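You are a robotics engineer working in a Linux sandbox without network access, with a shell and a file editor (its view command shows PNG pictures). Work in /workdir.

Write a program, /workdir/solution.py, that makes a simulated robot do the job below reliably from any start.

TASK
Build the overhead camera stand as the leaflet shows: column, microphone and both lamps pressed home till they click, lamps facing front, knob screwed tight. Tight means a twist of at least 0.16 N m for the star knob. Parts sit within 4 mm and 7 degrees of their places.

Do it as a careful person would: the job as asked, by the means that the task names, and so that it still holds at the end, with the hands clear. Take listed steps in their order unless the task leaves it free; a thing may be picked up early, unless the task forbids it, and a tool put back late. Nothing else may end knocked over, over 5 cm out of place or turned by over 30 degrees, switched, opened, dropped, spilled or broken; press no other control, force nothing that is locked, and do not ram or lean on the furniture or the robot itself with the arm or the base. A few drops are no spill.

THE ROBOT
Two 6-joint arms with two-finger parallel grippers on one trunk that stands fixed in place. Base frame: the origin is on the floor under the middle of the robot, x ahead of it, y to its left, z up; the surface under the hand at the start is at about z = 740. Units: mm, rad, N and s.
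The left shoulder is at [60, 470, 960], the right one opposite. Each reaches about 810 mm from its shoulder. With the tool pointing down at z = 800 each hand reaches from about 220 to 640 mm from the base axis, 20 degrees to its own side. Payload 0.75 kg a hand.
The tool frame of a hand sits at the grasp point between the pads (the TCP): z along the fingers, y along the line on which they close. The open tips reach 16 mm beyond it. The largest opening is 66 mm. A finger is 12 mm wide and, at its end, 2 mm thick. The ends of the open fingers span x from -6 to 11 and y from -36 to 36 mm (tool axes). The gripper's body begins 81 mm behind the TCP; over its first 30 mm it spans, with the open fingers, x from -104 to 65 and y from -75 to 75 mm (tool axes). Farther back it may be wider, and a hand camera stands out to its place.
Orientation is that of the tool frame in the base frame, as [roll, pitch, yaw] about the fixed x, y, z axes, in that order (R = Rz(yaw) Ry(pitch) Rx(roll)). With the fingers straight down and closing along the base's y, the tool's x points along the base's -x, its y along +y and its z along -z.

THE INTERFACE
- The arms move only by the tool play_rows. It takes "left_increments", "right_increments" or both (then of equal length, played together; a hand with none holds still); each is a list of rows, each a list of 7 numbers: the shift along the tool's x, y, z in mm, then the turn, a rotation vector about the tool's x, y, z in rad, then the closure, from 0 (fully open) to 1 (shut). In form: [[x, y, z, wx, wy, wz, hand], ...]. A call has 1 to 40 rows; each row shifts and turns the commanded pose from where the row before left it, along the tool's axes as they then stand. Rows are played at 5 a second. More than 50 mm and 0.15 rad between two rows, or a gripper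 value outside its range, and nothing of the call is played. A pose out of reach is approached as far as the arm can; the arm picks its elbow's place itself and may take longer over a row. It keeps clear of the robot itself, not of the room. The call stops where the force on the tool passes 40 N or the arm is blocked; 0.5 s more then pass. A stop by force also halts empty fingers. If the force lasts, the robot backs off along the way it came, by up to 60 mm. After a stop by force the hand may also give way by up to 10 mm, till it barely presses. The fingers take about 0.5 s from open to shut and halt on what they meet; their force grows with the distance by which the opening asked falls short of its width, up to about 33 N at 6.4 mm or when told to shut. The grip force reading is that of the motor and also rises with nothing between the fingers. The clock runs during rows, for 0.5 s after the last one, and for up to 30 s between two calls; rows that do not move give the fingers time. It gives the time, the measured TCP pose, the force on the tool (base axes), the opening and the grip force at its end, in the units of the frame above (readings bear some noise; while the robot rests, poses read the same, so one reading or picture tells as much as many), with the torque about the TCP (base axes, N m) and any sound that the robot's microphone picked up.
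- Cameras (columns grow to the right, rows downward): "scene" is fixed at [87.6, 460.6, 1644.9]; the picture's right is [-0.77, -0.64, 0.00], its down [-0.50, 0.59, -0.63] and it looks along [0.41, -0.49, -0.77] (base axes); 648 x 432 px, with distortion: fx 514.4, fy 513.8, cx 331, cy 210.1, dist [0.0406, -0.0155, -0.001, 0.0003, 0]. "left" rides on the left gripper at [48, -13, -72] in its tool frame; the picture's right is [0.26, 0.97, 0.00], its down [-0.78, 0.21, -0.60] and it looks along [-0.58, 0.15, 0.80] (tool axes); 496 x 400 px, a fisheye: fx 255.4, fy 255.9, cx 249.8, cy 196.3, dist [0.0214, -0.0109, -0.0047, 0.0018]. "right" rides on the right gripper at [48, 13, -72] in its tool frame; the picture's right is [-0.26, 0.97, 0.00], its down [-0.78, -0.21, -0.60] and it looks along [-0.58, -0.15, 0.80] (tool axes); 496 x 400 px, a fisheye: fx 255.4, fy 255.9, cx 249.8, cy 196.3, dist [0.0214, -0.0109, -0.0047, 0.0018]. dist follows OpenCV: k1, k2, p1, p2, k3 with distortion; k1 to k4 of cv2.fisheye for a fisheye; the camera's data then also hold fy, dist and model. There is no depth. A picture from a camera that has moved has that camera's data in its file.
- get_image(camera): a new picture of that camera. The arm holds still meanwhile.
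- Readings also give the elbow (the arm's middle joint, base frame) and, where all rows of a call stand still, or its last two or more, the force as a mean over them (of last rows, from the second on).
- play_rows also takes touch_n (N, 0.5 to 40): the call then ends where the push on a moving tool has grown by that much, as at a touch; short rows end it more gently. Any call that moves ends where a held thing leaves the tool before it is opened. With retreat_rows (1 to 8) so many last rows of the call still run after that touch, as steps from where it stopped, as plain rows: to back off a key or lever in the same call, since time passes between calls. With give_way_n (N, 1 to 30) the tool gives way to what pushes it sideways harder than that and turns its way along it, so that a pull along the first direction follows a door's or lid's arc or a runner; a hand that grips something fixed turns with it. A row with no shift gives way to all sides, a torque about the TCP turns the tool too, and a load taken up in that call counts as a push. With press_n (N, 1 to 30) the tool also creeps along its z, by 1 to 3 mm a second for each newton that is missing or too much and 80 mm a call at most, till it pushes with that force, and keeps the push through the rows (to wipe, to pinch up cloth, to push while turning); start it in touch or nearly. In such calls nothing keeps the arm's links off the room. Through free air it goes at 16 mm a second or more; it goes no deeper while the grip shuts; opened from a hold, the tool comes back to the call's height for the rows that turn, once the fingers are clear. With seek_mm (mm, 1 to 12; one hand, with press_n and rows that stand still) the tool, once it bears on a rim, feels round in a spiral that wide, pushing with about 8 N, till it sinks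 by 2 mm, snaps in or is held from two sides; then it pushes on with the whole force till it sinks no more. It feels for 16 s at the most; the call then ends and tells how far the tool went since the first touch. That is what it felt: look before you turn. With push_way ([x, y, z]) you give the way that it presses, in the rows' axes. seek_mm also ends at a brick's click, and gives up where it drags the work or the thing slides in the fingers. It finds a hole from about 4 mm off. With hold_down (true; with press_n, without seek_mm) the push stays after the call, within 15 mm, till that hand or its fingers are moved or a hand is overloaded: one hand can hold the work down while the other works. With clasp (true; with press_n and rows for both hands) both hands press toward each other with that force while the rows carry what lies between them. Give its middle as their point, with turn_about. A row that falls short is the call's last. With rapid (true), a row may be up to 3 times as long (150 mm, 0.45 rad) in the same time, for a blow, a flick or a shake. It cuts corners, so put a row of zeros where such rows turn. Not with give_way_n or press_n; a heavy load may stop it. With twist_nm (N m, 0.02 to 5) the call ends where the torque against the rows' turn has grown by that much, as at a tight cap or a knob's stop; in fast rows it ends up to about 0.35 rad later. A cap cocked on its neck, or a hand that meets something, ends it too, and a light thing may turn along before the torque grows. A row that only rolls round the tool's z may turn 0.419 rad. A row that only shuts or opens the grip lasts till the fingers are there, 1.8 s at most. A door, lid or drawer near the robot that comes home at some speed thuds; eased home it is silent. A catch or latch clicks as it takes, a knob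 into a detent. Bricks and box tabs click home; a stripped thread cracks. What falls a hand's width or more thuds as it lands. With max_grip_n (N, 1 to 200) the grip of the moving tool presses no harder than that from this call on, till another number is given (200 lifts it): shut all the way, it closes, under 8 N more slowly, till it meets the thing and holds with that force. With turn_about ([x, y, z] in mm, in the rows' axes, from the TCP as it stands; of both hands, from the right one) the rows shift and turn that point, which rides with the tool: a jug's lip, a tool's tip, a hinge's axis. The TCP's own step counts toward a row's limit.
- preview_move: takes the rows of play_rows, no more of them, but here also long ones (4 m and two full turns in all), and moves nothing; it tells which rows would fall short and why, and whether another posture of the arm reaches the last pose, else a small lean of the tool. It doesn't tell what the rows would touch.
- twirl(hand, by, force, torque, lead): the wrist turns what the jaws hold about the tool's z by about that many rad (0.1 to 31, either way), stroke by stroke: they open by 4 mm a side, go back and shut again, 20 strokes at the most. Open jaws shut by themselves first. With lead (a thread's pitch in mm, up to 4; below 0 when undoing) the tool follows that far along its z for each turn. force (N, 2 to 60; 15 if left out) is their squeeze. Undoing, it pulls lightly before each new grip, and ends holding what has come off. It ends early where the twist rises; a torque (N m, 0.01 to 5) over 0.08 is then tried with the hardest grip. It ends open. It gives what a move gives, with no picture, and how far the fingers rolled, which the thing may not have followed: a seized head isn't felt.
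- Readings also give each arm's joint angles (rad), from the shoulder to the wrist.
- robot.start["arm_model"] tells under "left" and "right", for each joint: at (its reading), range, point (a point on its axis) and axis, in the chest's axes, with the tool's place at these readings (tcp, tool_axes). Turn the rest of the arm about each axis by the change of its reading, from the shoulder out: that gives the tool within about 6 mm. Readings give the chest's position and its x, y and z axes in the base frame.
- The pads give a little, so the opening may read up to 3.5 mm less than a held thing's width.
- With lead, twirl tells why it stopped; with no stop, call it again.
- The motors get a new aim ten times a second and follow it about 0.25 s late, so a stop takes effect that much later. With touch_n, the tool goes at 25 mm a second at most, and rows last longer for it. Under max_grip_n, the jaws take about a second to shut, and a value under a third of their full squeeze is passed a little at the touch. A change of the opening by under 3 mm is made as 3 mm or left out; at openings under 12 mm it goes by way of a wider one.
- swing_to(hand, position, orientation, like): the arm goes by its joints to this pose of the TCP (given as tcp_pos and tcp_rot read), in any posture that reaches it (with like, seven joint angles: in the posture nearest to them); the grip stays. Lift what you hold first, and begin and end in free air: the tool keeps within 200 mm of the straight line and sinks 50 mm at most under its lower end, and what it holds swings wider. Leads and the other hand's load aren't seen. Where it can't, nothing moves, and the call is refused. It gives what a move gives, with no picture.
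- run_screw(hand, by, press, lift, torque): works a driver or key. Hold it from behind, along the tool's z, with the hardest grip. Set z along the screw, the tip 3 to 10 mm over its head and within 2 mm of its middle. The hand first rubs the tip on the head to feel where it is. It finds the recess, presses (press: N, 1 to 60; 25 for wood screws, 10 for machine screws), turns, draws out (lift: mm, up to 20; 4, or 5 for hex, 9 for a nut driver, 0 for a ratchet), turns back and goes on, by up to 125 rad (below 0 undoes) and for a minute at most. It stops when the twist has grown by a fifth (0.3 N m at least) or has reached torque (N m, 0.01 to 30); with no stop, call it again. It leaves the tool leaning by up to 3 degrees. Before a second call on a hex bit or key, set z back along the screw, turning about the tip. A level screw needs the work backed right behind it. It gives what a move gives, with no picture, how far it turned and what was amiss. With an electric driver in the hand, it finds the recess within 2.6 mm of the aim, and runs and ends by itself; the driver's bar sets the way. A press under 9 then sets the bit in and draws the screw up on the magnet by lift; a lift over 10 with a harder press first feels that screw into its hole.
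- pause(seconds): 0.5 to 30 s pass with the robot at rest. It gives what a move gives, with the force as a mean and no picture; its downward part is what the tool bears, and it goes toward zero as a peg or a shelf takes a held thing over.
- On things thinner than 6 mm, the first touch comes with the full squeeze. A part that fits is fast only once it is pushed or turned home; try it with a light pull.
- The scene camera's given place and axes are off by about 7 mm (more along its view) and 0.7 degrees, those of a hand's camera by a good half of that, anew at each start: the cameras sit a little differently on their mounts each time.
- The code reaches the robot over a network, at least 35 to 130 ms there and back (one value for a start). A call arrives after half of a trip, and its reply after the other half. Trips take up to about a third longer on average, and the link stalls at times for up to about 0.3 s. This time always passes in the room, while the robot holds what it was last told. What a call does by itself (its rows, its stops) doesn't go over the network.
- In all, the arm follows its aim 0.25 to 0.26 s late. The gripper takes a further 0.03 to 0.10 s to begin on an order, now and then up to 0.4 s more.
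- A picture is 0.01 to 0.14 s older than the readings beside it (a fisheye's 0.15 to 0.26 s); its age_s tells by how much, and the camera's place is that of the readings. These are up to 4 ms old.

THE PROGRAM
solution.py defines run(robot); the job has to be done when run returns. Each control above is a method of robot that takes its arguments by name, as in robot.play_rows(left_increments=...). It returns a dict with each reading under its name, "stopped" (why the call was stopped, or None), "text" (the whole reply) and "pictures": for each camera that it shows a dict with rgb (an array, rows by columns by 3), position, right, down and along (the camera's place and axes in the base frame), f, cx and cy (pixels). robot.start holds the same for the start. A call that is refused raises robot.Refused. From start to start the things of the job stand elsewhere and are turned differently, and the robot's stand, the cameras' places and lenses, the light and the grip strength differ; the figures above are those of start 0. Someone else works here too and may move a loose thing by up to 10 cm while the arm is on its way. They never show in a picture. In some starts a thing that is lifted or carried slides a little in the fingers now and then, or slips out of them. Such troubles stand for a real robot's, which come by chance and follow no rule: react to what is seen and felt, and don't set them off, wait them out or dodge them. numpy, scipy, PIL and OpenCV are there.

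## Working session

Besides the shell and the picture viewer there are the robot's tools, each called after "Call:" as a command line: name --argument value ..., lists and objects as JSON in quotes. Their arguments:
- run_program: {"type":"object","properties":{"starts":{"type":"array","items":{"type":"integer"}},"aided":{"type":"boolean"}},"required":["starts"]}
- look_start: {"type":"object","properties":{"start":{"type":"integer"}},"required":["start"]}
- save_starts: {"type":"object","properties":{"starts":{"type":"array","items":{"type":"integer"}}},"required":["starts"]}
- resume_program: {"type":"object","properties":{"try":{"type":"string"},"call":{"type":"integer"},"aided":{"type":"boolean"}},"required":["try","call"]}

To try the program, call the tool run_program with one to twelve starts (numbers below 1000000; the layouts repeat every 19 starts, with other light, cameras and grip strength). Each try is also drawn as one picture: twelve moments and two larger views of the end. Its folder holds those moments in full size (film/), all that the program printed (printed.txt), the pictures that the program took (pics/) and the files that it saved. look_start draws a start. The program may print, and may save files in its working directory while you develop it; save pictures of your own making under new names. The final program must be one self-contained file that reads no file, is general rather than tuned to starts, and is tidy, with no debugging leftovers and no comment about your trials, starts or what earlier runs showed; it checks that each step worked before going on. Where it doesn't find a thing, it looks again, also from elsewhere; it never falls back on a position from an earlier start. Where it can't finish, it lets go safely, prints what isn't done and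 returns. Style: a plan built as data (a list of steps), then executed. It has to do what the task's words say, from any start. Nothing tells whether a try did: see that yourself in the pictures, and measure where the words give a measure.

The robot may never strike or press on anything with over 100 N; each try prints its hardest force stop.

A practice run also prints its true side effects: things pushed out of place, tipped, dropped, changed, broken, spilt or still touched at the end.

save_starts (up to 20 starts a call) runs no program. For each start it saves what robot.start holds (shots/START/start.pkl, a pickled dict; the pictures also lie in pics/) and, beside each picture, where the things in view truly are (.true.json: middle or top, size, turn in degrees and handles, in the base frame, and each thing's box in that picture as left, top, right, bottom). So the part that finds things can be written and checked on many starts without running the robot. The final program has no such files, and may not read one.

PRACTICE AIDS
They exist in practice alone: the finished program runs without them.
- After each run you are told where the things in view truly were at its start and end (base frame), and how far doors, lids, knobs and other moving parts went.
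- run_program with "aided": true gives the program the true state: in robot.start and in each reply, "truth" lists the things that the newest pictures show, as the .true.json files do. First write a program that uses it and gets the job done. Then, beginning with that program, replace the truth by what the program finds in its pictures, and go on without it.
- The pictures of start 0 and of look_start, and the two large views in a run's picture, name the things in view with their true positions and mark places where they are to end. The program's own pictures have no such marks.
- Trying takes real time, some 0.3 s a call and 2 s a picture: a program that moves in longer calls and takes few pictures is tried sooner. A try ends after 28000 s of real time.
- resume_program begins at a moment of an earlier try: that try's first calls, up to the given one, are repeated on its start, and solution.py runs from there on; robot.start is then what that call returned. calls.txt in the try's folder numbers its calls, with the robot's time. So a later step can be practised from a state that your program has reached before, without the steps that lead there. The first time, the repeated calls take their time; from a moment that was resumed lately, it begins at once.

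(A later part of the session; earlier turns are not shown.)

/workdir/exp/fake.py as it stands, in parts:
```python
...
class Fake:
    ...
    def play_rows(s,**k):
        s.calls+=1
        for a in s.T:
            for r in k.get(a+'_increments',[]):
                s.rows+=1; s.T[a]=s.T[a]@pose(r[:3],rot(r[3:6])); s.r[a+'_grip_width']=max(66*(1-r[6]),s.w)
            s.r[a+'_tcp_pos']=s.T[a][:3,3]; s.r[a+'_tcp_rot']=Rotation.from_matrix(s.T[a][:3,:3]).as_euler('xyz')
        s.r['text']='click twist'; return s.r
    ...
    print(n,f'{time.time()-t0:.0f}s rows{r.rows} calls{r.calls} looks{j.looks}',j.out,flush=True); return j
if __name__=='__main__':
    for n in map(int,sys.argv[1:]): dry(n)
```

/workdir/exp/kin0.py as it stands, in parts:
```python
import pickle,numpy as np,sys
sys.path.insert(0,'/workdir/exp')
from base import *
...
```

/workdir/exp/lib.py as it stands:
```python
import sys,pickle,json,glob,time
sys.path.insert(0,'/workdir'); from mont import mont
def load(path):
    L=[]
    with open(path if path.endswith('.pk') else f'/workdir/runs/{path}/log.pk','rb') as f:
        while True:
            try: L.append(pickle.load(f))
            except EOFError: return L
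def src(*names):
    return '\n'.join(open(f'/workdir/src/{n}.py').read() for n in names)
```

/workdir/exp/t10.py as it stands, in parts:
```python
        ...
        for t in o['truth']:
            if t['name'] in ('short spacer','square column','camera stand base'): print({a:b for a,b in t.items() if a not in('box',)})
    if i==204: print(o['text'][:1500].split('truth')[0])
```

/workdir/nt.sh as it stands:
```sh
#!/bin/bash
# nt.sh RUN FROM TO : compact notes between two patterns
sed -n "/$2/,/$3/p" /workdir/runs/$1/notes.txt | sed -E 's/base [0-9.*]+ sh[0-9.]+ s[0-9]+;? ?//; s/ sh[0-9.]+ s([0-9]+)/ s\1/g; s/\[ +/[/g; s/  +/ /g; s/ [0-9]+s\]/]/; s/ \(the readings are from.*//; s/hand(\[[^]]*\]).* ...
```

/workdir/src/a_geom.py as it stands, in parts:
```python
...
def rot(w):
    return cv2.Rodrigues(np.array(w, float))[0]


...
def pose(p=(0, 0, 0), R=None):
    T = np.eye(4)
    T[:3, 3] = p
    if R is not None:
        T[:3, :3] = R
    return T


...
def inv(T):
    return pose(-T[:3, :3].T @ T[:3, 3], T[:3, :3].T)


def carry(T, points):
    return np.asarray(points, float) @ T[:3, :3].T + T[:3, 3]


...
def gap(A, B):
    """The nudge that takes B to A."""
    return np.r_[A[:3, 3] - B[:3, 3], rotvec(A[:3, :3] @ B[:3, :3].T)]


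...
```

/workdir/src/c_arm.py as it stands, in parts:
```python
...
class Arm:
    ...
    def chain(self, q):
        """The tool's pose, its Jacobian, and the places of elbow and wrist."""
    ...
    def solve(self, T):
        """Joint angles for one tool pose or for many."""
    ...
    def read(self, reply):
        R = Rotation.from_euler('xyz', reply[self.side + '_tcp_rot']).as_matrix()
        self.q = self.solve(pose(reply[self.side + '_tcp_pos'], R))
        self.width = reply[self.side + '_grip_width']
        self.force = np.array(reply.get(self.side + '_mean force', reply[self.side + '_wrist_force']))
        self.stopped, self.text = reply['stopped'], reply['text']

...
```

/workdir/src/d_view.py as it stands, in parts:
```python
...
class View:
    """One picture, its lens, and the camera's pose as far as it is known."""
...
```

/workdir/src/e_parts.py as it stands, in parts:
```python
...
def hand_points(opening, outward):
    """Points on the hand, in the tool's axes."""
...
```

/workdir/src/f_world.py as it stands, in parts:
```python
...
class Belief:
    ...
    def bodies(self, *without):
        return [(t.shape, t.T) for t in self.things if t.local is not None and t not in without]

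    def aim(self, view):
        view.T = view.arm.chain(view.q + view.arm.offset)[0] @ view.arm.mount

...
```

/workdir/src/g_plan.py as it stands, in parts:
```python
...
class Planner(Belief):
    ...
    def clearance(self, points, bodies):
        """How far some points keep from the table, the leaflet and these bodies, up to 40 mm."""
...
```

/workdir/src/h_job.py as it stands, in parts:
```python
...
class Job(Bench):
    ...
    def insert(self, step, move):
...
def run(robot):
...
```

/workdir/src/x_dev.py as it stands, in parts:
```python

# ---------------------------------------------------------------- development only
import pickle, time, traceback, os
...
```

```bash
cd /workdir && ./nt.sh 010_start9 'press left lamp' '== right' 170 | sed -E 's/ h\[.*//'; ./nt.sh 010_start9 'press right lamp' '== long' 170 | sed -E 's/ h\[.*//'; python3 - <<'E'
import sys; sys.path.insert(0,'exp')
from lib import *
import cv2, numpy as np
L=load('010_start15')
ims=[]
for i in (183,198,203,205):
    p=list(L[i][2]['pictures'].values())[0]['rgb']
    im=(255*(np.array(p)[::-1,::-1,::-1]/255.)**.7).astype(np.uint8)
    ims.append(cv2.resize(im[60:330,110:390],None,fx=2.6,fy=2.6,interpolation=cv2.INTER_CUBIC))
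cv2.imwrite('tmp/a.png',np.vstack([np.hstack(ims[:2]),np.hstack(ims[2:])]))
E
```

```text
[248] press left lamp
[250] look l left lamp 0.89*0.95 s1 miss[-0.1 0.5 -0.1] t1.0 y0.8 ERR[-0.4 0.4 -0.2] tt1/1
[254] contact l short [-1.2 -0.8 -1.8] at [386.2 42.6 879.5] F [0.4 -0.6 1.4] w 0.0
[255] contact l short [-1.9 0.7 -8.5] at [385.1 43.4 877.7] F [1.9 -1.2 9.9] w 0.0
[256] contact l short [-3.6 2.9 -16.7] at [385. 43.6 877.5] F [3.8 -3.3 17.7] w 0.0
[257] contact l short [-5.4 5.3 -24.8] at [384.9 43.7 877.2] F [3.4 -2.5 21.4] w 0.0
[258] < play_rows heard: snap
[258] contact l short [-7.4 7.6 -32.3] at [384.9 44. 876.5] F [5. -4.2 29. ] w 0.0
[259] contact l short [-9.3 10.2 -40.4] at [384.7 44.1 876.4] F [5.8 -5.9 30.6] w 0.0
[260] contact l short [-11.5 13. -48.4] at [384.8 44.1 876.3] F [5. -5.3 37.2] w 0.0
[261] < play_rows stopped in row 2 (left hand): the force on the tool passed its limit at 40 N
[261] contact l short [-14.6 14.4 -57.3] at [385.6 45.6 877.1] F [0.7 0.6 4.2] w 0.0
[263] contact l short [-2. 2.3 -13.7] at [388.8 42. 921.5] F [-0.6 1.1 -2.8] w 0.0
[265] look l left lamp 0.77*0.95 s1 miss[-0.6 -2.2 -0.8] t1.2 y1.1 ERR[-0.4 0. 1.1] tt2/2
[265] == right lamp cpu 33
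[305] press right lamp
[308] look r right lamp NONE miss[0. 1. 1.2] t0.5 y0.7 ERR[3.2 -21.5 0. ] tt0/0
[313] contact r short [-0.4 -0.7 -1.7] at [343.3 -104.1 881.2] F [0.7 0.1 1.9] w 0.0
[314] contact r short [-0.1 -0.9 -1.4] at [341.2 -106.1 874.3] F [0. 0.8 1.4] w 0.0
[315] contact r short [-0.9 -0.8 -1.1] at [340.2 -108.6 867.6] F [-0.3 -0.3 0.9] w 0.0
[316] contact r short [-0.5 -0.7 -0.8] at [337.8 -111.2 860.8] F [0.8 0.5 1.7] w 0.0
[317] contact r short [-0.2 -0.4 0.5] at [335.6 -114. 853.2] F [-0.2 -0.6 1.1] w 0.0
[318] contact r short [-0.8 -1.2 -0.8] at [334.2 -115.8 848.2] F [0.1 0.9 1.4] w 0.0
[319] contact r short [-1.1 -0.9 -0.9] at [332.4 -118.8 842.1] F [-0.3 -0.2 1.1] w 0.0
[320] contact r short [-1.2 -1.9 -0.3] at [330.4 -120.5 835.4] F [-0.2 0.4 1.2] w 0.0
[322] contact r short [0.2 -0.9 -0.3] at [330.3 -120.1 863.7] F [-0. -0. -2.5] w 0.0
[324] look r right lamp NONE miss[0. 1. 1.2] t0.5 y0.7 ERR[3.2 -21.5 0. ] tt0/0
[324] == long spacer cpu 39
```

View /workdir/tmp/a.png

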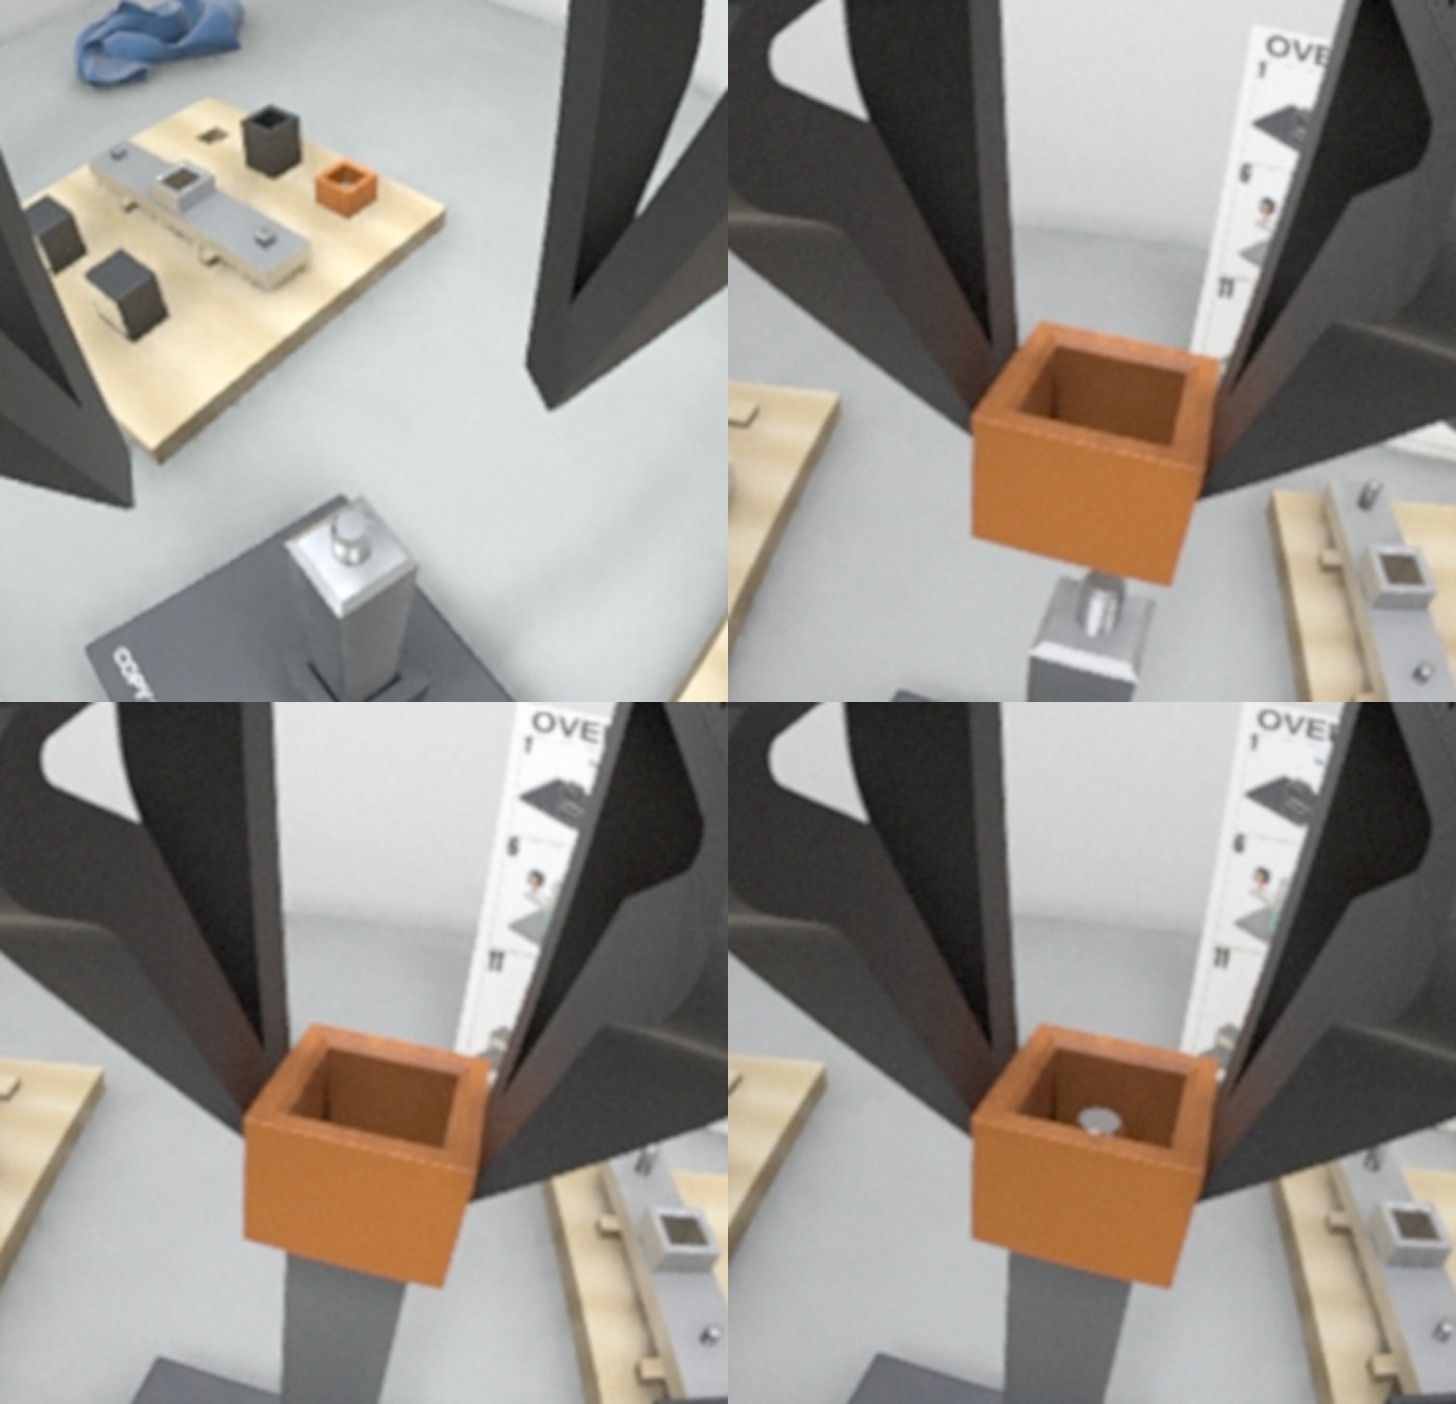

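```bash
cd /workdir && cat > exp/replay.py <<'E'
"""replay(run, n): run the program version of that run against its log up to call n; gives (module namespace, job)."""
import sys, os, gc; sys.path.insert(0,'/workdir/exp')
from lib import *
class Stop(BaseException): pass
class Fake:
    class Refused(Exception): pass
    def __init__(s,L,n): s.L,s.n,s.i,s.start=L,n,0,L[0][2]
    def __getattr__(s,name):
        if name.startswith('__'): raise AttributeError(name)
        def call(**k):
            if s.i>=s.n: raise Stop()
            s.i+=1
            assert s.L[s.i][0]==name,(s.i,name,s.L[s.i][0])
            return s.L[s.i][2]
        return call
def replay(run,n,L=None,ver=None,setup=None):
    L=L or load(run)
    code=open(f'/workdir/vers/{ver or run[:3]}.py').read().split('# ---------------------------------------------------------------- development only')[0]
    ns={'__name__':'sol'}; exec(compile(code,'sol','exec'),ns)
    jobs=[]; old=ns['Job'].__init__
    def init(self,*a): old(self,*a); jobs.append(self)
    ns['Job'].__init__=init
    r=Fake(L,n)
    if setup: setup(ns,r)
    try: ns['run'](r)
    except Stop: pass
    return ns,jobs[0],L
E
cat > exp/t11.py <<'E'
import sys; sys.path.insert(0,'exp')
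from replay import *
import numpy as np
np.set_printoptions(precision=1,suppress=True,linewidth=200)
L=load('010_start9')
for i in range(296,330):
    n,k,o=L[i]
    for t in o.get('truth',[]):
        if t['name']=='camera stand base': print(i,n,t['centre'],t['yaw'])
ns,job,L=replay('010_start9',305,L)
globals().update({k:v for k,v in ns.items() if not k.startswith('__')})
for i,arm in ((306,job.arms[0]),(307,job.arms[1])):
    rows=L[i][1][arm.side+'_increments']; T=arm.chain(arm.aim)[0]; print(i,arm.side,len(rows),L[i][2][arm.side+'_wrist_force'])
    for r in rows[:14] if i==306 else rows[-14:]:
        pass
    out=[]
    for r in rows:
        T=T@pose(r[:3],rot(r[3:6])); U=arm.chain(arm.solve(T)+arm.offset-arm.lag.mean(0))[0]
        out.append(f'{U[:3,3].round(0)}{job.clearance(carry(U,hand_points(round(arm.width),arm.outward)),job.bodies()):.0f}')
    print(' '.join(out))
print(job.base.T[:3,3], job.parts['column'].T[:3,3])
E
time python3 exp/t11.py
```

```text
296 play_rows [343.0, -27.0, 766.0] -104.0
297 play_rows [343.0, -27.0, 766.0] -104.0
298 get_image [343.0, -27.0, 766.0] -104.0
299 play_rows [343.0, -27.0, 766.0] -104.0
300 get_image [343.0, -27.0, 766.0] -104.0
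301 play_rows [343.0, -27.0, 766.0] -104.0
302 play_rows [343.0, -27.0, 766.0] -104.0
303 play_rows [343.0, -27.0, 766.0] -104.0
304 play_rows [343.0, -27.0, 766.0] -104.0
305 get_image [343.0, -27.0, 766.0] -104.0
306 play_rows [368.0, -11.0, 766.0] -87.0
307 play_rows [368.0, -11.0, 766.0] -87.0
308 get_image [368.0, -11.0, 766.0] -87.0
309 play_rows [368.0, -11.0, 766.0] -87.0
310 play_rows [368.0, -11.0, 766.0] -87.0
311 play_rows [368.0, -11.0, 766.0] -87.0
312 play_rows [368.0, -11.0, 766.0] -87.0
313 play_rows [368.0, -11.0, 766.0] -87.0
314 play_rows [368.0, -11.0, 766.0] -87.0
315 play_rows [368.0, -11.0, 766.0] -87.0
316 play_rows [368.0, -11.0, 766.0] -87.0
317 play_rows [368.0, -11.0, 766.0] -87.0
318 play_rows [368.0, -11.0, 766.0] -87.0
319 play_rows [368.0, -11.0, 766.0] -87.0
320 play_rows [368.0, -11.0, 766.0] -87.0
321 play_rows [368.0, -11.0, 766.0] -87.0
322 play_rows [368.0, -11.0, 766.0] -87.0
323 play_rows [368.0, -11.0, 766.0] -87.0
324 get_image [368.0, -11.0, 766.0] -87.0
325 play_rows [368.0, -11.0, 766.0] -87.0
326 play_rows [368.0, -11.0, 766.0] -87.0
327 get_image [368.0, -11.0, 766.0] -87.0
328 play_rows [368.0, -11.0, 766.0] -87.0
329 play_rows [368.0, -11.0, 766.0] -87.0
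306 left 35 [4.2, -0.4, 0.5]
[ 323. -104.  906.]27 [ 323. -104.  912.]29 [ 323. -104.  922.]32 [ 323. -103.  935.]36 [337. -89. 934.]19 [351. -75. 939.]6 [366. -59. 945.]15 [382. -40. 951.]39 [399. -18. 958.]39 [415.   7. 966.]40 [431.  35. 973.]40 [445.  65. 981.]40 [457.  98. 989.]40 [467. 133. 996.]40 [ 474.  169. 1004.]40 [ 477.  206. 1011.]40 [ 477.  242. 1017.]40 [ 473.  278. 1023.]40 [ 466.  313. 1027.]40 [ 456.  346. 1031.]40 [ 443.  376. 1034.]40 [ 428.  402. 1037.]40 [ 412.  426. 1038.]40 [ 396.  446. 1039.]40 [ 380.  462. 1038.]40 [ 365.  475. 1038.]40 [ 352.  485. 1037.]40 [ 341.  492. 1036.]40 [ 333.  496. 1035.]40 [ 328.  499. 1035.]40 [ 326.  500. 1035.]40 [ 326.  500. 1035.]40 [ 326.  500. 1035.]40 [ 326.  500. 1035.]40 [ 326.  500. 1035.]40
307 right 24 [-2.7, -3.9, 0.8]
[ 332. -498. 1032.]40 [ 337. -493. 1031.]40 [ 346. -483. 1029.]40 [ 357. -469. 1026.]40 [ 369. -450. 1021.]40 [ 381. -426. 1015.]40 [ 392. -399. 1008.]40 [ 400. -368.  999.]40 [ 405. -335.  989.]40 [ 407. -302.  979.]40 [ 405. -268.  968.]40 [ 400. -236.  956.]40 [ 393. -206.  945.]40 [ 384. -179.  934.]40 [ 374. -156.  925.]40 [ 364. -137.  916.]37 [ 355. -122.  909.]30 [ 349. -111.  904.]26 [ 344. -105.  901.]26 [ 343. -103.  900.]26 [ 343. -103.  900.]26 [ 343. -103.  900.]26 [ 343. -103.  900.]26 [ 343. -103.  900.]26
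[340.8 -26.3 740.8] [359.9 -31.9 758. ]
real	0m36.897s
user	0m43.757s
sys	0m0.243s
```

```bash
cd /workdir && cat > exp/t12.py <<'E'
import sys; sys.path.insert(0,'exp')
from replay import *
import numpy as np
run=sys.argv[1]
D=[]
def setup(ns,r):
    Arm=ns['Arm']; old=Arm.command
    def command(self,aims,rest=2,**k):
        d=dict(side=self.side,n=r.i+1,q0=self.q.copy(),aim0=self.aim.copy(),aims=np.array(aims).reshape(-1,6),rest=rest,load=self.load and self.load.name,lag=self.lag.copy(),t0=r.L[r.i][2].get('clock'))
        ok=old(self,aims,rest,**k)
        d.update(q1=self.q.copy(),aim1=self.aim.copy(),F=self.force.copy(),ok=ok,t1=r.L[r.i][2].get('clock'),J=self.chain(self.joints)[1],free=FREE[0],goal=GOAL[0]); D.append(d); FREE[0]=True; GOAL[0]=None
        return ok
    Arm.command=command
    oldf=Arm.follow
    def follow(self,path,free=True,**k):
        FREE[0]=free; GOAL[0]=np.asarray(path)[-1]-self.offset
        return oldf(self,path,free,**k)
    Arm.follow=follow
    oldp=Arm.picture
    def picture(self):
        q0=self.q.copy(); v=oldp(self); D.append(dict(side=self.side,n=r.i,pic=True,q0=q0,q1=self.q.copy())); return v
    Arm.picture=picture
FREE=[True]; GOAL=[None]
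try: replay(run,10000,setup=setup)
except Exception as e: print(repr(e))
pickle.dump(D,open(f'tmp/cmd_{run}.pk','wb')); print(len(D))
E
(python3 exp/t12.py 010_start17; python3 exp/t12.py 010_start9) & (python3 exp/t12.py 010_start15; python3 exp/t12.py 010_start11); wait
cat > exp/t13.py <<'E'
import pickle,numpy as np,sys
np.set_printoptions(precision=1,suppress=True,linewidth=220,formatter={'float':lambda x:f'{x:6.1f}'})
D=pickle.load(open(f'tmp/cmd_{sys.argv[1]}.pk','rb'))
for d in D:
    if int(sys.argv[2])<=d['n']<=int(sys.argv[3]):
        if d.get('pic'): print(d['n'],'pic',' '*48,(d['q1']-d['q0'])*1e3); continue
        print(d['n'],len(d['aims']),'dAim',(d['aim1']-d['aim0'])*1e3,'dq',(d['q1']-d['q0'])*1e3,'lag',(d['aim1']-d['q1'])*1e3,d['F'])
E
python3 exp/t13.py 010_start15 99 118;  python3 exp/t13.py 010_start15 138 157
```

```text
Trouble('the short spacer would not go in')
287
600
Trouble('the knob would not go in')
520
581
99 28 dAim [ 749.8 -104.5  246.6   34.4  -92.4  901.2] dq [ 747.6 -142.3  220.2   32.6  -71.5  902.1] lag [  -0.1   -8.4    7.2    2.7  -11.3   -6.9] [   0.6    0.6    0.2]
100 pic                                                  [   2.4    2.0   -2.7    1.8   -0.7    1.8]
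101 3 dAim [ -10.4   17.7    5.0    3.2  -18.3  -20.7] dq [  -8.8   14.8   11.7    3.2  -24.9  -19.1] lag [  -4.1   -7.5    3.2    0.9   -4.0  -10.2] [   0.4    0.8    0.7]
102 1 dAim [   5.3    0.9  -16.4   -5.4   12.8   -3.4] dq [   0.3    3.6   -7.1   -2.4   14.0  -10.2] lag [   0.9  -10.2   -6.1   -2.2   -5.2   -3.4] [  -2.3   -3.9   -0.8]
103 1 dAim [   1.0  -46.3   12.4    1.9   -8.8   19.4] dq [   0.6  -12.3    4.5   -3.3   -8.6   18.9] lag [   1.3  -44.2    1.8    2.9   -5.4   -2.9] [   2.4    4.0   -2.1]
104 1 dAim [   0.4   43.6   -9.3    1.9    6.5  -15.1] dq [  -0.1    4.6   -1.2    3.9    0.9  -13.9] lag [   1.8   -5.2   -6.4    1.0    0.2   -4.0] [  -0.5   -0.9   -0.3]
105 1 dAim [   0.5    5.0   -0.3   -0.5    1.1    6.4] dq [   2.6    7.6    1.1    0.2   -2.0    4.5] lag [  -0.3   -7.8   -7.7    0.3    3.3   -2.0] [  -1.2   -2.5   -0.6]
106 pic                                                  [   2.4    1.1   -1.5    2.2   -1.2    0.6]
107 1 dAim [  -6.9  -41.4    1.0   -2.1    3.5  -11.9] dq [  -5.2   -7.3    1.2   -0.6    8.9  -13.1] lag [  -4.4  -42.9   -6.4   -3.4   -0.9   -1.5] [   1.1    1.6   -2.6]
108 1 dAim [   4.0   39.0   -2.2   -0.9  -10.8    7.9] dq [   1.1    3.6    0.7   -7.3  -11.1    9.4] lag [  -1.5   -7.5   -9.3    3.0   -0.6   -3.1] [  -1.2   -2.8   -0.8]
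109 1 dAim [  -0.7    0.3   -1.6   10.8    9.5   -7.8] dq [  -0.4    1.1   -2.4   16.2    8.5   -5.9] lag [  -1.9   -8.4   -8.4   -2.3    0.4   -5.0] [  -2.0   -3.3   -0.9]
110 1 dAim [   0.6  -26.4    6.7   -8.8   -6.3    6.1] dq [  -0.1    0.4   -0.9   -6.1    0.0    0.8] lag [  -1.2  -35.2   -0.8   -5.0   -5.9    0.3] [   0.6    1.4   -2.0]
111 1 dAim [   1.1   -9.9    2.3   -3.6   -1.6    0.5] dq [   1.4   -1.6    5.0  -11.0   -8.3    6.4] lag [  -1.5  -43.5   -3.5    2.3    0.8   -5.6] [   2.1    3.4   -2.0]
112 pic                                                  [   1.8    1.7   -3.6    2.7   -0.0   -1.2]
113 1 dAim [  -5.1   -2.2    5.5   12.0   -9.2  -11.8] dq [  -3.9   -2.3    2.6    8.9    1.3   -8.4] lag [  -4.4  -45.0    2.9    2.8   -9.7   -7.8] [   1.2    2.7   -2.6]
114 1 dAim [  -0.0   -1.5    6.4   -8.6  -10.5    7.7] dq [  -2.9    0.4    1.2    0.6   -9.1   -3.4] lag [  -1.5  -46.9    8.2   -6.4  -11.1    3.3] [   2.1    4.3   -2.1]
115 1 dAim [   7.0   -1.9    5.2   -7.1   -1.4    7.3] dq [   4.3   -4.2   12.7  -14.1   -8.3   13.1] lag [   1.1  -44.6    0.7    0.6   -4.2   -2.5] [   2.8    4.0   -2.2]
116 1 dAim [  -4.5   37.7  -15.6   17.4   14.0  -18.6] dq [  -0.5   -0.6   -1.4   12.5    6.8  -16.5] lag [  -2.9   -6.3  -13.5    5.4    2.9   -4.6] [  -2.0   -3.3   -1.2]
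117 1 dAim [  -1.0    2.9   -6.0  -10.5    0.0   14.5] dq [  -1.0    5.3   -9.6   -4.6    5.4    6.4] lag [  -2.9   -8.8   -9.9   -0.5   -2.5    3.5] [  -2.7   -3.6   -1.1]
118 pic                                                  [   2.1    1.4   -2.9    1.0   -0.7    0.2]
138 30 dAim [-653.9  291.1 -537.0 -313.4  364.0 1251.5] dq [-654.8  248.8 -545.2 -310.2  365.9 1245.0] lag [  -0.7   -5.9   -3.5   -2.2   -2.4    5.3] [   0.7   -0.9    0.6]
139 pic                                                  [  -1.1    5.6  -10.9   -1.7    6.2   -2.1]
140 2 dAim [   0.2   10.1    7.4    2.1  -17.5    2.9] dq [   1.3    6.1   15.3    0.8  -20.6    9.1] lag [  -0.7   -7.5   -0.5    0.7   -5.5    1.2] [   0.2   -1.1    1.0]
141 1 dAim [  -1.0  -42.8    3.0   -1.7   -3.1  -10.4] dq [  -0.4   -2.0    4.6    2.0   -6.0   -7.3] lag [  -1.2  -48.4   -2.1   -3.0   -2.6   -2.0] [   2.0   -2.7   -1.8]
142 1 dAim [  -0.5   11.5  -13.8   -1.5   13.9    7.5] dq [   0.2   -1.4    0.4   -2.5    7.7    1.7] lag [  -2.0  -35.5  -16.4   -2.0    3.6    3.8] [  -1.0    1.6   -2.8]
143 1 dAim [  -0.8   29.7   -2.0    1.6  -11.0    1.5] dq [  -1.4    1.9   -5.3    3.2   -6.8    5.9] lag [  -1.3   -7.7  -13.1   -3.6   -0.6   -0.6] [  -1.8    2.6   -0.8]
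144 1 dAim [   2.5   -4.8   17.5   -1.4    6.8  -11.4] dq [   0.2   -0.1    8.9   -1.8    4.1   -6.6] lag [   1.1  -12.3   -4.5   -3.2    2.1   -5.4] [   0.4   -1.5   -0.1]
145 pic                                                  [  -1.0    6.5  -12.4   -2.1    6.4   -2.7]
146 1 dAim [   1.8  -38.2   -0.9   -3.3  -12.8    9.4] dq [   0.7   -8.5   20.0    2.4  -18.2    5.2] lag [   3.2  -48.6  -13.0   -6.8    1.1    1.4] [   4.5   -6.9   -0.6]
147 1 dAim [   0.9   -0.3  -17.1   -3.6    7.2    1.7] dq [   3.6    0.5  -15.6  -10.2    8.5    3.7] lag [   0.5  -49.4  -14.6   -0.1   -0.1   -0.6] [  -0.2   -0.1   -2.9]
148 1 dAim [  -6.4   -0.8   11.3   13.6   -8.0   -9.2] dq [  -1.4   -1.6    5.8    6.8   -9.6    0.4] lag [  -4.5  -48.6   -9.0    6.7    1.4  -10.2] [   3.9   -5.6   -0.8]
149 1 dAim [  -1.3   28.1    1.3   -1.0    7.8   -2.4] dq [  -4.4    1.3   -3.5    9.3   16.1   -8.0] lag [  -1.4  -21.8   -4.2   -3.6   -6.9   -4.6] [  -2.0    3.2   -1.7]
150 1 dAim [   8.0  -18.0    4.8   -6.0  -11.3   15.2] dq [   4.2   -1.7    4.3   -3.0  -12.7    8.2] lag [   2.4  -38.2   -3.7   -6.5   -5.4    2.4] [   2.0   -3.6   -0.8]
151 pic                                                  [  -1.6    6.8  -14.0   -0.8    8.4   -3.5]
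152 1 dAim [  -3.1   -8.1   -2.2   -2.8    3.1  -12.9] dq [   1.6   -7.1   13.6   -5.9   -8.3   -1.6] lag [  -0.7  -46.1   -5.6   -2.7   -2.5   -5.5] [   2.2   -3.7   -1.4]
153 1 dAim [  -2.7   43.5  -10.1   13.0    9.1   -0.9] dq [  -3.1   -0.2    5.9   11.7   -4.4   -3.4] lag [  -0.3   -2.3  -21.7   -1.4   11.0   -3.0] [   0.9   -1.2    0.5]
154 1 dAim [   4.1    2.8   -7.8  -11.6    8.0   10.3] dq [   2.4    4.3   -9.5  -14.0   11.8   12.1] lag [   1.5   -3.8  -20.0    1.0    7.2   -4.7] [  -1.6    1.8   -0.5]
155 1 dAim [  -3.4  -45.2   17.8    5.9  -17.3  -11.5] dq [  -0.2   -3.4   10.3    9.7  -14.9  -15.3] lag [  -1.7  -45.6  -12.5   -2.8    4.8   -0.9] [   4.2   -5.6   -1.1]
156 1 dAim [  -1.0   43.7  -16.1   -6.0   15.0    8.3] dq [   0.0    4.7  -11.8   -6.2   16.0    7.3] lag [  -2.8   -6.6  -16.7   -2.7    3.9    0.1] [  -3.8    5.1   -1.6]
157 pic                                                  [  -0.7    5.9  -10.3   -2.2    5.0   -2.1]
```

```bash
cd /workdir && cat > exp/t14.py <<'E'
import sys; sys.path.insert(0,'exp')
from lib import *
exec(src('a_geom'))
np.set_printoptions(precision=1,suppress=True,linewidth=220,formatter={'float':lambda x:f'{x:6.2f}'})
L=load(sys.argv[1]); last={}
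k0=0
for i,(n,k,o) in enumerate(L[:260]):
    for s in ('left','right'):
        if s+'_tcp_pos' in o: last[s]=pose(o[s+'_tcp_pos'],Rotation.from_euler('xyz',o[s+'_tcp_rot']).as_matrix())
    for s,p in o.get('pictures',{}).items():
        if s=='scene': continue
        C=pose(p['position'],np.array([p[k] for k in('right','down','along')]).T)
        B=inv(last[s])@C
        if i==0: last[s+'0']=B; print(o.keys() if s=='left' else '')
        k0+=1
        if k0%2==0 or i==0: print(i,s[0],B[:3,3],np.degrees(gap(B,last[s+'0'])[3:]),'base',last[s][:3,:3]@gap(B,last[s+'0'])[:3],np.degrees(last[s][:3,:3]@gap(B,last[s+'0'])[3:]),p.get('age_s'),last[s][:3,3].round(0))
print(L[100][2].keys(), L[100][2]['text'][:300]); print(L[99][2].keys())
E
python3 exp/t14.py 010_start15
```

```text
0 r [ 49.39  13.05 -72.97] [  0.00   0.00  -0.00] base [  0.00   0.00   0.00] [ -0.00   0.00   0.00] 0.185 [325.00 -142.00 1060.00]
dict_keys(['stopped', 'text', 'clock', 'left_tcp_pos', 'left_tcp_rot', 'left_wrist_force', 'left_ft_torque', 'left_grip_width', 'left_grip_force', 'left_joint angles', 'left_elbow', 'right_tcp_pos', 'right_tcp_rot', 'right_wrist_force', 'right_ft_torque', 'right_grip_width', 'right_grip_force', 'right_joint angles', 'right_elbow', 'chest position', 'chest axes', 'truth', 'pictures', 'arm_model'])
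0 l [ 48.87 -13.41 -73.10] [  0.00   0.00   0.00] base [  0.00   0.00   0.00] [ -0.00   0.00  -0.00] 0.23 [275.00  93.00 1067.00]
6 r [ 49.31  12.30 -72.74] [ -0.01  -0.09  -0.03] base [ -0.12  -0.75  -0.22] [ -0.01  -0.08   0.03] 0.187 [403.00 -228.00 993.00]
10 r [ 49.13  12.63 -72.90] [ -0.06  -0.07  -0.04] base [  0.29  -0.40  -0.07] [  0.06  -0.06   0.04] 0.192 [285.00 -373.00 982.00]
15 l [ 48.26 -13.71 -73.11] [  0.00   0.04  -0.09] base [  0.37  -0.57  -0.00] [  0.02   0.03   0.09] 0.239 [389.00 272.00 993.00]
18 l [ 48.31 -13.57 -73.23] [  0.10   0.03  -0.07] base [  0.47  -0.30   0.22] [ -0.10   0.06   0.05] 0.228 [508.00 386.00 961.00]
22 l [ 47.79 -13.49 -73.09] [  0.08  -0.01  -0.11] base [  0.49  -0.96   0.17] [ -0.06   0.07   0.09] 0.237 [413.00 153.00 954.00]
27 r [ 48.12  13.92 -72.89] [  0.09  -0.16  -0.01] base [ -0.79   1.11   0.72] [  0.15  -0.09  -0.04] 0.169 [541.00 -49.00 815.00]
46 r [ 48.01  13.81 -72.82] [  0.12  -0.14  -0.02] base [ -0.66   1.23   0.74] [  0.13  -0.12  -0.05] 0.169 [466.00 -49.00 810.00]
55 r [ 48.01  13.85 -72.74] [  0.04  -0.14  -0.04] base [ -0.67   1.44   0.30] [  0.13  -0.07   0.02] 0.197 [465.00 -31.00 803.00]
69 r [ 49.24  12.54 -72.97] [  0.00   0.03  -0.08] base [  0.10  -0.52   0.04] [ -0.01   0.04   0.08] 0.199 [377.00 -26.00 823.00]
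82 r [ 48.92  12.84 -73.01] [  0.07  -0.06  -0.04] base [  0.44  -0.25   0.10] [ -0.08  -0.05   0.03] 0.181 [367.00 -37.00 817.00]
92 r [ 48.10  13.97 -73.07] [  0.01  -0.16  -0.00] base [ -0.98   1.24   0.09] [  0.16  -0.00  -0.00] 0.184 [549.00 -338.00 829.00]
100 r [ 48.17  13.93 -72.67] [ -0.05  -0.11   0.01] base [ -0.75   1.31  -0.29] [  0.11   0.04  -0.02] 0.184 [299.00 -72.00 851.00]
112 r [ 48.11  13.60 -73.01] [ -0.07  -0.16  -0.10] base [ -0.42   1.33   0.03] [  0.17   0.06   0.10] 0.183 [301.00 -73.00 841.00]
120 r [ 48.12  13.72 -72.93] [ -0.07  -0.14  -0.07] base [ -0.55   1.33  -0.03] [  0.14   0.05   0.06] 0.196 [301.00 -73.00 824.00]
129 l [ 48.61 -13.16 -73.03] [ -0.03   0.00  -0.09] base [  0.25   0.26   0.00] [  0.01   0.00   0.09] 0.244 [566.00 322.00 885.00]
137 l [ 48.63 -13.14 -73.35] [  0.04  -0.10  -0.03] base [  0.14   0.28   0.30] [ -0.04  -0.11   0.01] 0.246 [578.00 325.00 884.00]
145 l [ 47.46 -13.31 -72.82] [  0.13  -0.07  -0.08] base [ -0.12  -1.44   0.07] [ -0.05   0.16   0.04] 0.243 [367.00 -37.00 902.00]
157 l [ 47.75 -13.29 -72.61] [  0.13  -0.07  -0.07] base [ -0.07  -1.21  -0.19] [ -0.05   0.15   0.04] 0.236 [368.00 -38.00 904.00]
165 l [ 47.55 -13.16 -72.78] [  0.09  -0.04  -0.08] base [  0.04  -1.38   0.07] [ -0.03   0.11   0.05] 0.237 [371.00 -31.00 894.00]
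183 r [ 48.66  13.81 -73.24] [  0.01  -0.04  -0.05] base [ -0.36   0.99   0.27] [  0.03  -0.03   0.05] 0.196 [374.00 -33.00 960.00]
188 l [ 48.56 -13.20 -73.48] [  0.03  -0.00  -0.01] base [  0.11   0.22   0.47] [ -0.03  -0.00  -0.00] 0.251 [569.00 186.00 824.00]
196 l [ 48.76 -13.05 -73.13] [  0.03  -0.09  -0.08] base [  0.06   0.36   0.06] [ -0.05  -0.09   0.06] 0.232 [585.00 186.00 809.00]
201 l [ 48.44 -13.59 -73.51] [ -0.01  -0.02  -0.05] base [  0.20  -0.22   0.54] [ -0.01  -0.02   0.05] 0.233 [367.00 -37.00 933.00]
205 l [ 48.68 -13.54 -73.04] [  0.01  -0.04  -0.04] base [  0.18  -0.16   0.02] [ -0.03  -0.04   0.04] 0.258 [368.00 -38.00 925.00]
214 l [ 48.58 -13.50 -73.20] [  0.03   0.05  -0.07] base [  0.20  -0.14   0.21] [ -0.04   0.06   0.05] 0.227 [370.00 -38.00 926.00]
227 l [ 48.73 -13.91 -73.07] [ -0.01  -0.09  -0.09] base [  0.01  -0.52   0.03] [ -0.05  -0.08   0.09] 0.252 [368.00 -39.00 930.00]
235 l [ 48.59 -13.80 -73.13] [ -0.03  -0.08  -0.08] base [  0.14  -0.44   0.14] [ -0.03  -0.07   0.09] 0.245 [369.00 -39.00 927.00]
248 l [ 48.35 -13.22 -73.00] [  0.04   0.01  -0.02] base [  0.55   0.05   0.12] [ -0.05   0.02   0.00] 0.233 [369.00 -36.00 931.00]
254 l [ 48.44 -13.27 -73.18] [  0.07  -0.04  -0.08] base [  0.39   0.04   0.24] [ -0.10  -0.02   0.05] 0.228 [370.00 -38.00 931.00]
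dict_keys(['stopped', 'text', 'taken', 'truth', 'pictures']) taken
dict_keys(['stopped', 'text', 'clock', 'left_tcp_pos', 'left_tcp_rot', 'left_wrist_force', 'left_mean force', 'left_ft_torque', 'left_grip_width', 'left_grip_force', 'left_joint angles', 'left_elbow', 'right_tcp_pos', 'right_tcp_rot', 'right_wrist_force', 'right_mean force', 'right_ft_torque', 'right_grip_width', 'right_grip_force', 'right_joint angles', 'right_elbow', "right joints allow a turn about the tool's z of", 'chest position', 'chest axes', 'truth', 'pictures'])
```

```bash
cd /workdir && cat > exp/t15.py <<'E'
import sys; sys.path.insert(0,'exp')
from lib import *
exec(src('a_geom','b_shape','c_arm','d_view'))
np.set_printoptions(precision=1,suppress=True,linewidth=220,formatter={'float':lambda x:f'{x:6.2f}'})
L=load(sys.argv[1])
r=SimpleNamespace(start=L[0][2])
for side in ('left','right'):
    a=Arm(r,side); sg=np.array([-1,1,1,-1,1,-1]) if side=='left' else np.ones(6)
    print(side,a.shoulder,L[0][2]['arm_model'][side]['point'], L[0][2]['chest position'])
    A=[];B=[];C=[]
    for i,(n,k,o) in enumerate(L):
        if side+'_tcp_pos' in o:
            a.read(o); qj=np.array(o[side+'_joint angles'])[[0,1,3,4,5,6]]*sg
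            d=gap(a.chain(a.q)[0],a.chain(qj)[0])
            if side+'_increments' in (k or {}): A.append(d); 
            if 138<=i<=150 and side=='left': print(i,(a.q-qj)*1e3,d[:3],d[3:]*1e3,o['chest position'])
        elif side in o.get('pictures',{}):
            v=View(o['pictures'][side]); T=a.chain(qj)[0]; B.append((inv(T)@v.T,T))
    A=np.array(A); print('tcp-fk mean',A.mean(0)*[1,1,1,1e3,1e3,1e3],'sd',A.std(0)*[1,1,1,1e3,1e3,1e3])
    P=np.array([b[:3,3] for b,T in B]); print('cam in fk tool',P.mean(0),P.std(0), np.array([gap(b,B[0][0])[3:] for b,T in B]).std(0)*1e3)
    M=np.vstack([np.c_[np.eye(3),T[:3,:3].T] for b,T in B]); x=np.linalg.lstsq(M,P.ravel(),rcond=None)[0]; print('fit',x,(P.ravel()-M@x).reshape(-1,3).std(0))
E
python3 exp/t15.py 010_start15; python3 exp/t15.py 010_start17 | grep -v '^1[345]'
```

```text
left [ 59.90 470.10 960.00] [[60.0, 470.0, -48.0], [60.0, 470.0, 0.0], [60.0, 470.0, 0.0], [128.2, 350.3, 273.1], [226.5, 177.6, 295.5], [275.7, 91.2, 306.7], [275.0, 92.3, 202.0]] [-0.1, 0.1, 960.0]
138 [ -0.31   0.11  -2.40  -1.10   0.80  -0.73] [ -0.13  -0.51   0.75] [ -1.84   0.23   0.33] [-0.1, 0.1, 960.0]
140 [ -0.12   1.85  -2.98   0.08   2.34   0.31] [ -0.01  -0.12  -0.18] [  0.97   0.55  -0.84] [-0.1, 0.1, 960.0]
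141 [ -0.53  -0.15  -0.41   0.07  -1.62   0.02] [ -0.01  -0.49   0.28] [ -1.72  -1.31  -0.28] [-0.1, 0.1, 960.0]
142 [  1.69  -0.54   1.99  -2.45  -0.94   0.73] [  0.36   0.44  -0.23] [ -0.97   2.12   1.37] [-0.1, 0.1, 960.0]
143 [  0.30   1.31  -3.26  -0.20   0.28  -0.39] [  0.45  -0.42   0.32] [ -1.48  -0.68   0.64] [-0.1, 0.1, 960.0]
144 [  0.45   1.20  -1.39  -1.02   1.39   0.05] [  0.04   0.05  -0.26] [  0.39   1.52   0.25] [-0.1, 0.1, 960.0]
146 [  0.15  -0.72   1.21   1.24  -0.39  -1.42] [  0.19   0.31  -0.01] [  0.84  -0.62   1.46] [-0.1, 0.1, 960.0]
147 [ -0.22  -0.25  -0.36  -1.99   0.08  -0.72] [ -0.38  -0.35   0.34] [ -1.54   1.51   0.63] [-0.1, 0.1, 960.0]
148 [  0.38   0.19   1.42  -0.20  -1.48  -0.32] [  0.15   0.13  -0.53] [  0.04   0.32   0.97] [-0.1, 0.1, 960.0]
149 [ -0.98   1.52  -2.11   0.07   0.59  -0.30] [ -0.34  -0.52  -0.21] [  0.03   0.02  -0.80] [-0.1, 0.1, 960.0]
150 [  0.24  -0.16   0.22  -0.93  -1.10  -0.13] [  0.09  -0.17   0.09] [ -1.35   0.20   0.64] [-0.1, 0.1, 960.0]
tcp-fk mean [  0.09  -0.15   0.07  -0.60  -0.49   0.56] sd [  0.34   0.28   0.40   1.02   1.01   0.99]
cam in fk tool [ 48.15 -13.51 -73.13] [  0.47   0.28   0.32] [  1.05   0.82   0.86]
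fit [ 47.96 -12.97 -73.43  -0.33  -0.55  -0.36] [  0.37   0.24   0.29]
right [ 59.90 -469.90 960.00] [[60.0, -470.0, -48.1], [60.0, -470.0, 0.0], [60.0, -470.0, 0.0], [138.2, -373.0, 279.3], [263.5, -217.7, 292.7], [326.2, -140.0, 299.4], [325.3, -141.0, 194.7]] [-0.1, 0.1, 960.0]
tcp-fk mean [  0.16  -0.09   0.11   0.65  -0.09  -0.88] sd [  0.31   0.27   0.32   0.92   1.16   1.02]
cam in fk tool [ 48.57  13.28 -72.99] [  0.46   0.55   0.26] [  0.94   1.57   0.80]
fit [ 48.30  12.78 -72.21  -0.84  -0.14   0.78] [  0.27   0.21   0.28]
left [ 60.10 469.70 960.10] [[60.0, 470.0, -48.0], [60.0, 470.0, 0.0], [60.0, 470.0, 0.0], [172.7, 406.5, 277.2], [345.4, 309.3, 250.3], [431.7, 260.6, 236.9], [430.5, 261.2, 132.1]] [0.1, -0.3, 960.1]
tcp-fk mean [ -0.05   0.27  -0.03  -0.46  -0.47   0.71] sd [  0.31   0.28   0.36   1.03   1.07   1.02]
cam in fk tool [ 48.23 -11.90 -73.07] [  0.87   0.32   0.35] [  0.89   1.14   0.95]
fit [ 48.27 -12.87 -72.22   0.55   1.13   0.93] [  0.25   0.22   0.32]
right [ 60.10 -470.30 960.10] [[60.0, -470.0, -48.1], [60.0, -470.0, 0.0], [60.0, -470.0, 0.0], [140.0, -370.4, 277.9], [265.1, -214.5, 285.8], [327.6, -136.6, 289.7], [326.8, -137.7, 184.9]] [0.1, -0.3, 960.1]
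tcp-fk mean [ -0.07   0.32  -0.04   0.51  -0.14  -0.77] sd [  0.30   0.27   0.41   1.14   1.07   1.16]
cam in fk tool [ 47.72  12.27 -72.79] [  0.57   0.85   0.36] [  0.94   1.19   0.89]
fit [ 48.23  12.80 -72.41   1.10   0.28   0.56] [  0.26   0.30   0.31]
```

```bash
cd /workdir && cat > exp/t15.py <<'E'
import sys; sys.path.insert(0,'exp')
from lib import *
exec(src('a_geom','b_shape','c_arm','d_view'))
np.set_printoptions(precision=1,suppress=True,linewidth=220,formatter={'float':lambda x:f'{x:6.2f}'})
L=load(sys.argv[1])
r=SimpleNamespace(start=L[0][2])
def fit(B):
    P=np.array([b[:3,3] for b,T in B]); W=np.array([gap(b,B[0][0])[3:] for b,T in B])*1e3; out=[]
    for X in (P,W):
        M=np.vstack([np.c_[np.eye(3),T[:3,:3].T] for b,T in B]); x=np.linalg.lstsq(M,X.ravel(),rcond=None)[0]; out+=[x[3:],(X.ravel()-M@x).reshape(-1,3).std(0)]
    return out
for side in ('left','right'):
    a=Arm(r,side); sg=np.array([-1,1,1,-1,1,-1]) if side=='left' else np.ones(6)
    A=[];B=[];C=[];rest=[]
    for i,(n,k,o) in enumerate(L):
        if side+'_tcp_pos' in o:
            a.read(o); qj=np.array(o[side+'_joint angles'])[[0,1,3,4,5,6]]*sg
            if k and side+'_increments' not in k and n=='play_rows': rest.append(np.r_[o[side+'_tcp_pos'],qj*1e3])
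        elif side in o.get('pictures',{}):
            v=View(o['pictures'][side]); T=a.chain(qj)[0]; U=a.chain(a.q)[0]; B.append((inv(T)@v.T,T)); C.append((inv(U)@v.T,U)); A.append((inv(T)@U,T))
    print(side); print('cam-J',*fit(B)); print('cam-T',*fit(C)); print('T-J  ',*fit(A)); print(np.array(rest[-14:-8]))
E
python3 exp/t15.py 010_start17
```

```text
left
cam-J [  0.55   1.13   0.93] [  0.25   0.22   0.32] [  1.32   0.14   0.30] [  0.70   0.90   0.94]
cam-T [  0.67   0.81   0.76] [  0.13   0.18   0.16] [  1.31   0.08  -0.37] [  0.59   0.60   0.72]
T-J   [ -0.13   0.32   0.15] [  0.31   0.28   0.33] [  0.01   0.06   0.67] [  0.88   1.14   1.07]
[[326.90 508.00 1036.50 119.00 -311.00 1974.00  30.00 1449.00  82.00]
 [326.90 508.00 1036.50 119.00 -311.00 1974.00  30.00 1449.00  82.00]
 [326.90 508.00 1036.60 119.00 -311.00 1974.00  30.00 1449.00  82.00]
 [326.90 508.00 1036.60 119.00 -311.00 1974.00  30.00 1449.00  82.00]
 [326.90 508.00 1036.70 119.00 -312.00 1974.00  31.00 1449.00  82.00]
 [326.90 508.00 1036.70 119.00 -312.00 1974.00  31.00 1449.00  82.00]]
right
cam-J [  1.10   0.28   0.56] [  0.26   0.30   0.31] [  1.36  -0.01  -0.14] [  0.71   0.87   0.81]
cam-T [  1.22   0.02   0.61] [  0.15   0.17   0.17] [  1.34   0.04  -0.49] [  0.61   0.70   0.57]
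T-J   [ -0.12   0.26  -0.06] [  0.28   0.29   0.35] [  0.02  -0.05   0.35] [  0.82   1.11   1.04]
[[330.90 -502.30 1032.90 -119.00 -288.00 1963.00   0.00 1454.00 -101.00]
 [330.80 -502.30 1032.90 -119.00 -288.00 1965.00   0.00 1454.00 -101.00]
 [330.80 -502.30 1033.00 -119.00 -288.00 1965.00   0.00 1454.00 -101.00]
 [330.40 -502.30 1033.30 -119.00 -288.00 1965.00   0.00 1454.00 -101.00]
 [330.30 -502.30 1033.30 -119.00 -288.00 1965.00   0.00 1454.00 -101.00]
 [330.30 -502.30 1033.40 -119.00 -288.00 1965.00   0.00 1454.00 -101.00]]
```

```bash
cd /workdir && cat > exp/t16.py <<'E'
import sys; sys.path.insert(0,'exp')
from lib import *
exec(src('a_geom','b_shape','c_arm','d_view'))
import matplotlib; matplotlib.use('Agg'); import matplotlib.pyplot as plt
def bestq(a,o):
    sg=np.array([-1,1,1,-1,1,-1]) if a.side=='left' else np.ones(6)
    qj=np.array(o[a.side+'_joint angles'])[[0,1,3,4,5,6]]*sg
    T=pose(o[a.side+'_tcp_pos'],Rotation.from_euler('xyz',o[a.side+'_tcp_rot']).as_matrix())
    U,J=a.chain(qj)[:2]; W=np.diag([1/.15**2]*3+[1/.0006**2]*3)
    return qj+np.linalg.solve(J.T@W@J+np.eye(6)/.0005**2,J.T@W@gap(T,U))
out={}
for run in ('010_start17','010_start9','010_start11','010_start15'):
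    L=load(run); D=pickle.load(open(f'tmp/cmd_{run}.pk','rb')); r=SimpleNamespace(start=L[0][2]); arms={s:Arm(r,s) for s in('left','right')}
    R=[]
    for d in D:
        if d.get('pic'): continue
        a=arms[d['side']]; n=d['n']
        while L[n][2].get('clock')!=d['t1']: n+=1
        m=d['n']-1
        while 'clock' not in L[m][2]: m-=1
        d['q0']=bestq(a,L[m][2]); d['q1']=bestq(a,L[n][2]); R.append(d)
    out[run]=R; del L
pickle.dump(out,open('tmp/cmds.pk','wb'))
E
python3 exp/t16.py 2>&1 | tail -3; cat > exp/t13.py <<'E'
import pickle,numpy as np,sys
np.set_printoptions(precision=1,suppress=True,linewidth=220,formatter={'float':lambda x:f'{x:6.1f}'})
D=pickle.load(open(f'tmp/cmds.pk','rb'))[sys.argv[1]]
for d in D:
    if int(sys.argv[2])<=d['n']<=int(sys.argv[3]):
        print(d['n'],len(d['aims']),'dAim',(d['aim1']-d['aim0'])*1e3,'dq',(d['q1']-d['q0'])*1e3,'lag',(d['aim1']-d['q1'])*1e3)
E
python3 exp/t13.py 010_start15 99 118;  python3 exp/t13.py 010_start15 138 157
```

```text
    import matplotlib; matplotlib.use('Agg'); import matplotlib.pyplot as plt
    ^^^^^^^^^^^^^^^^^
ModuleNotFoundError: No module named 'matplotlib'Traceback (most recent call last):
  File "/workdir/exp/t13.py", line 3, in <module>
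    D=pickle.load(open(f'tmp/cmds.pk','rb'))[sys.argv[1]]
                  ~~~~^^^^^^^^^^^^^^^^^^^^^
FileNotFoundError: [Errno 2] No such file or directory: 'tmp/cmds.pk'
Traceback (most recent call last):
  File "/workdir/exp/t13.py", line 3, in <module>
    D=pickle.load(open(f'tmp/cmds.pk','rb'))[sys.argv[1]]
                  ~~~~^^^^^^^^^^^^^^^^^^^^^
FileNotFoundError: [Errno 2] No such file or directory: 'tmp/cmds.pk'
```

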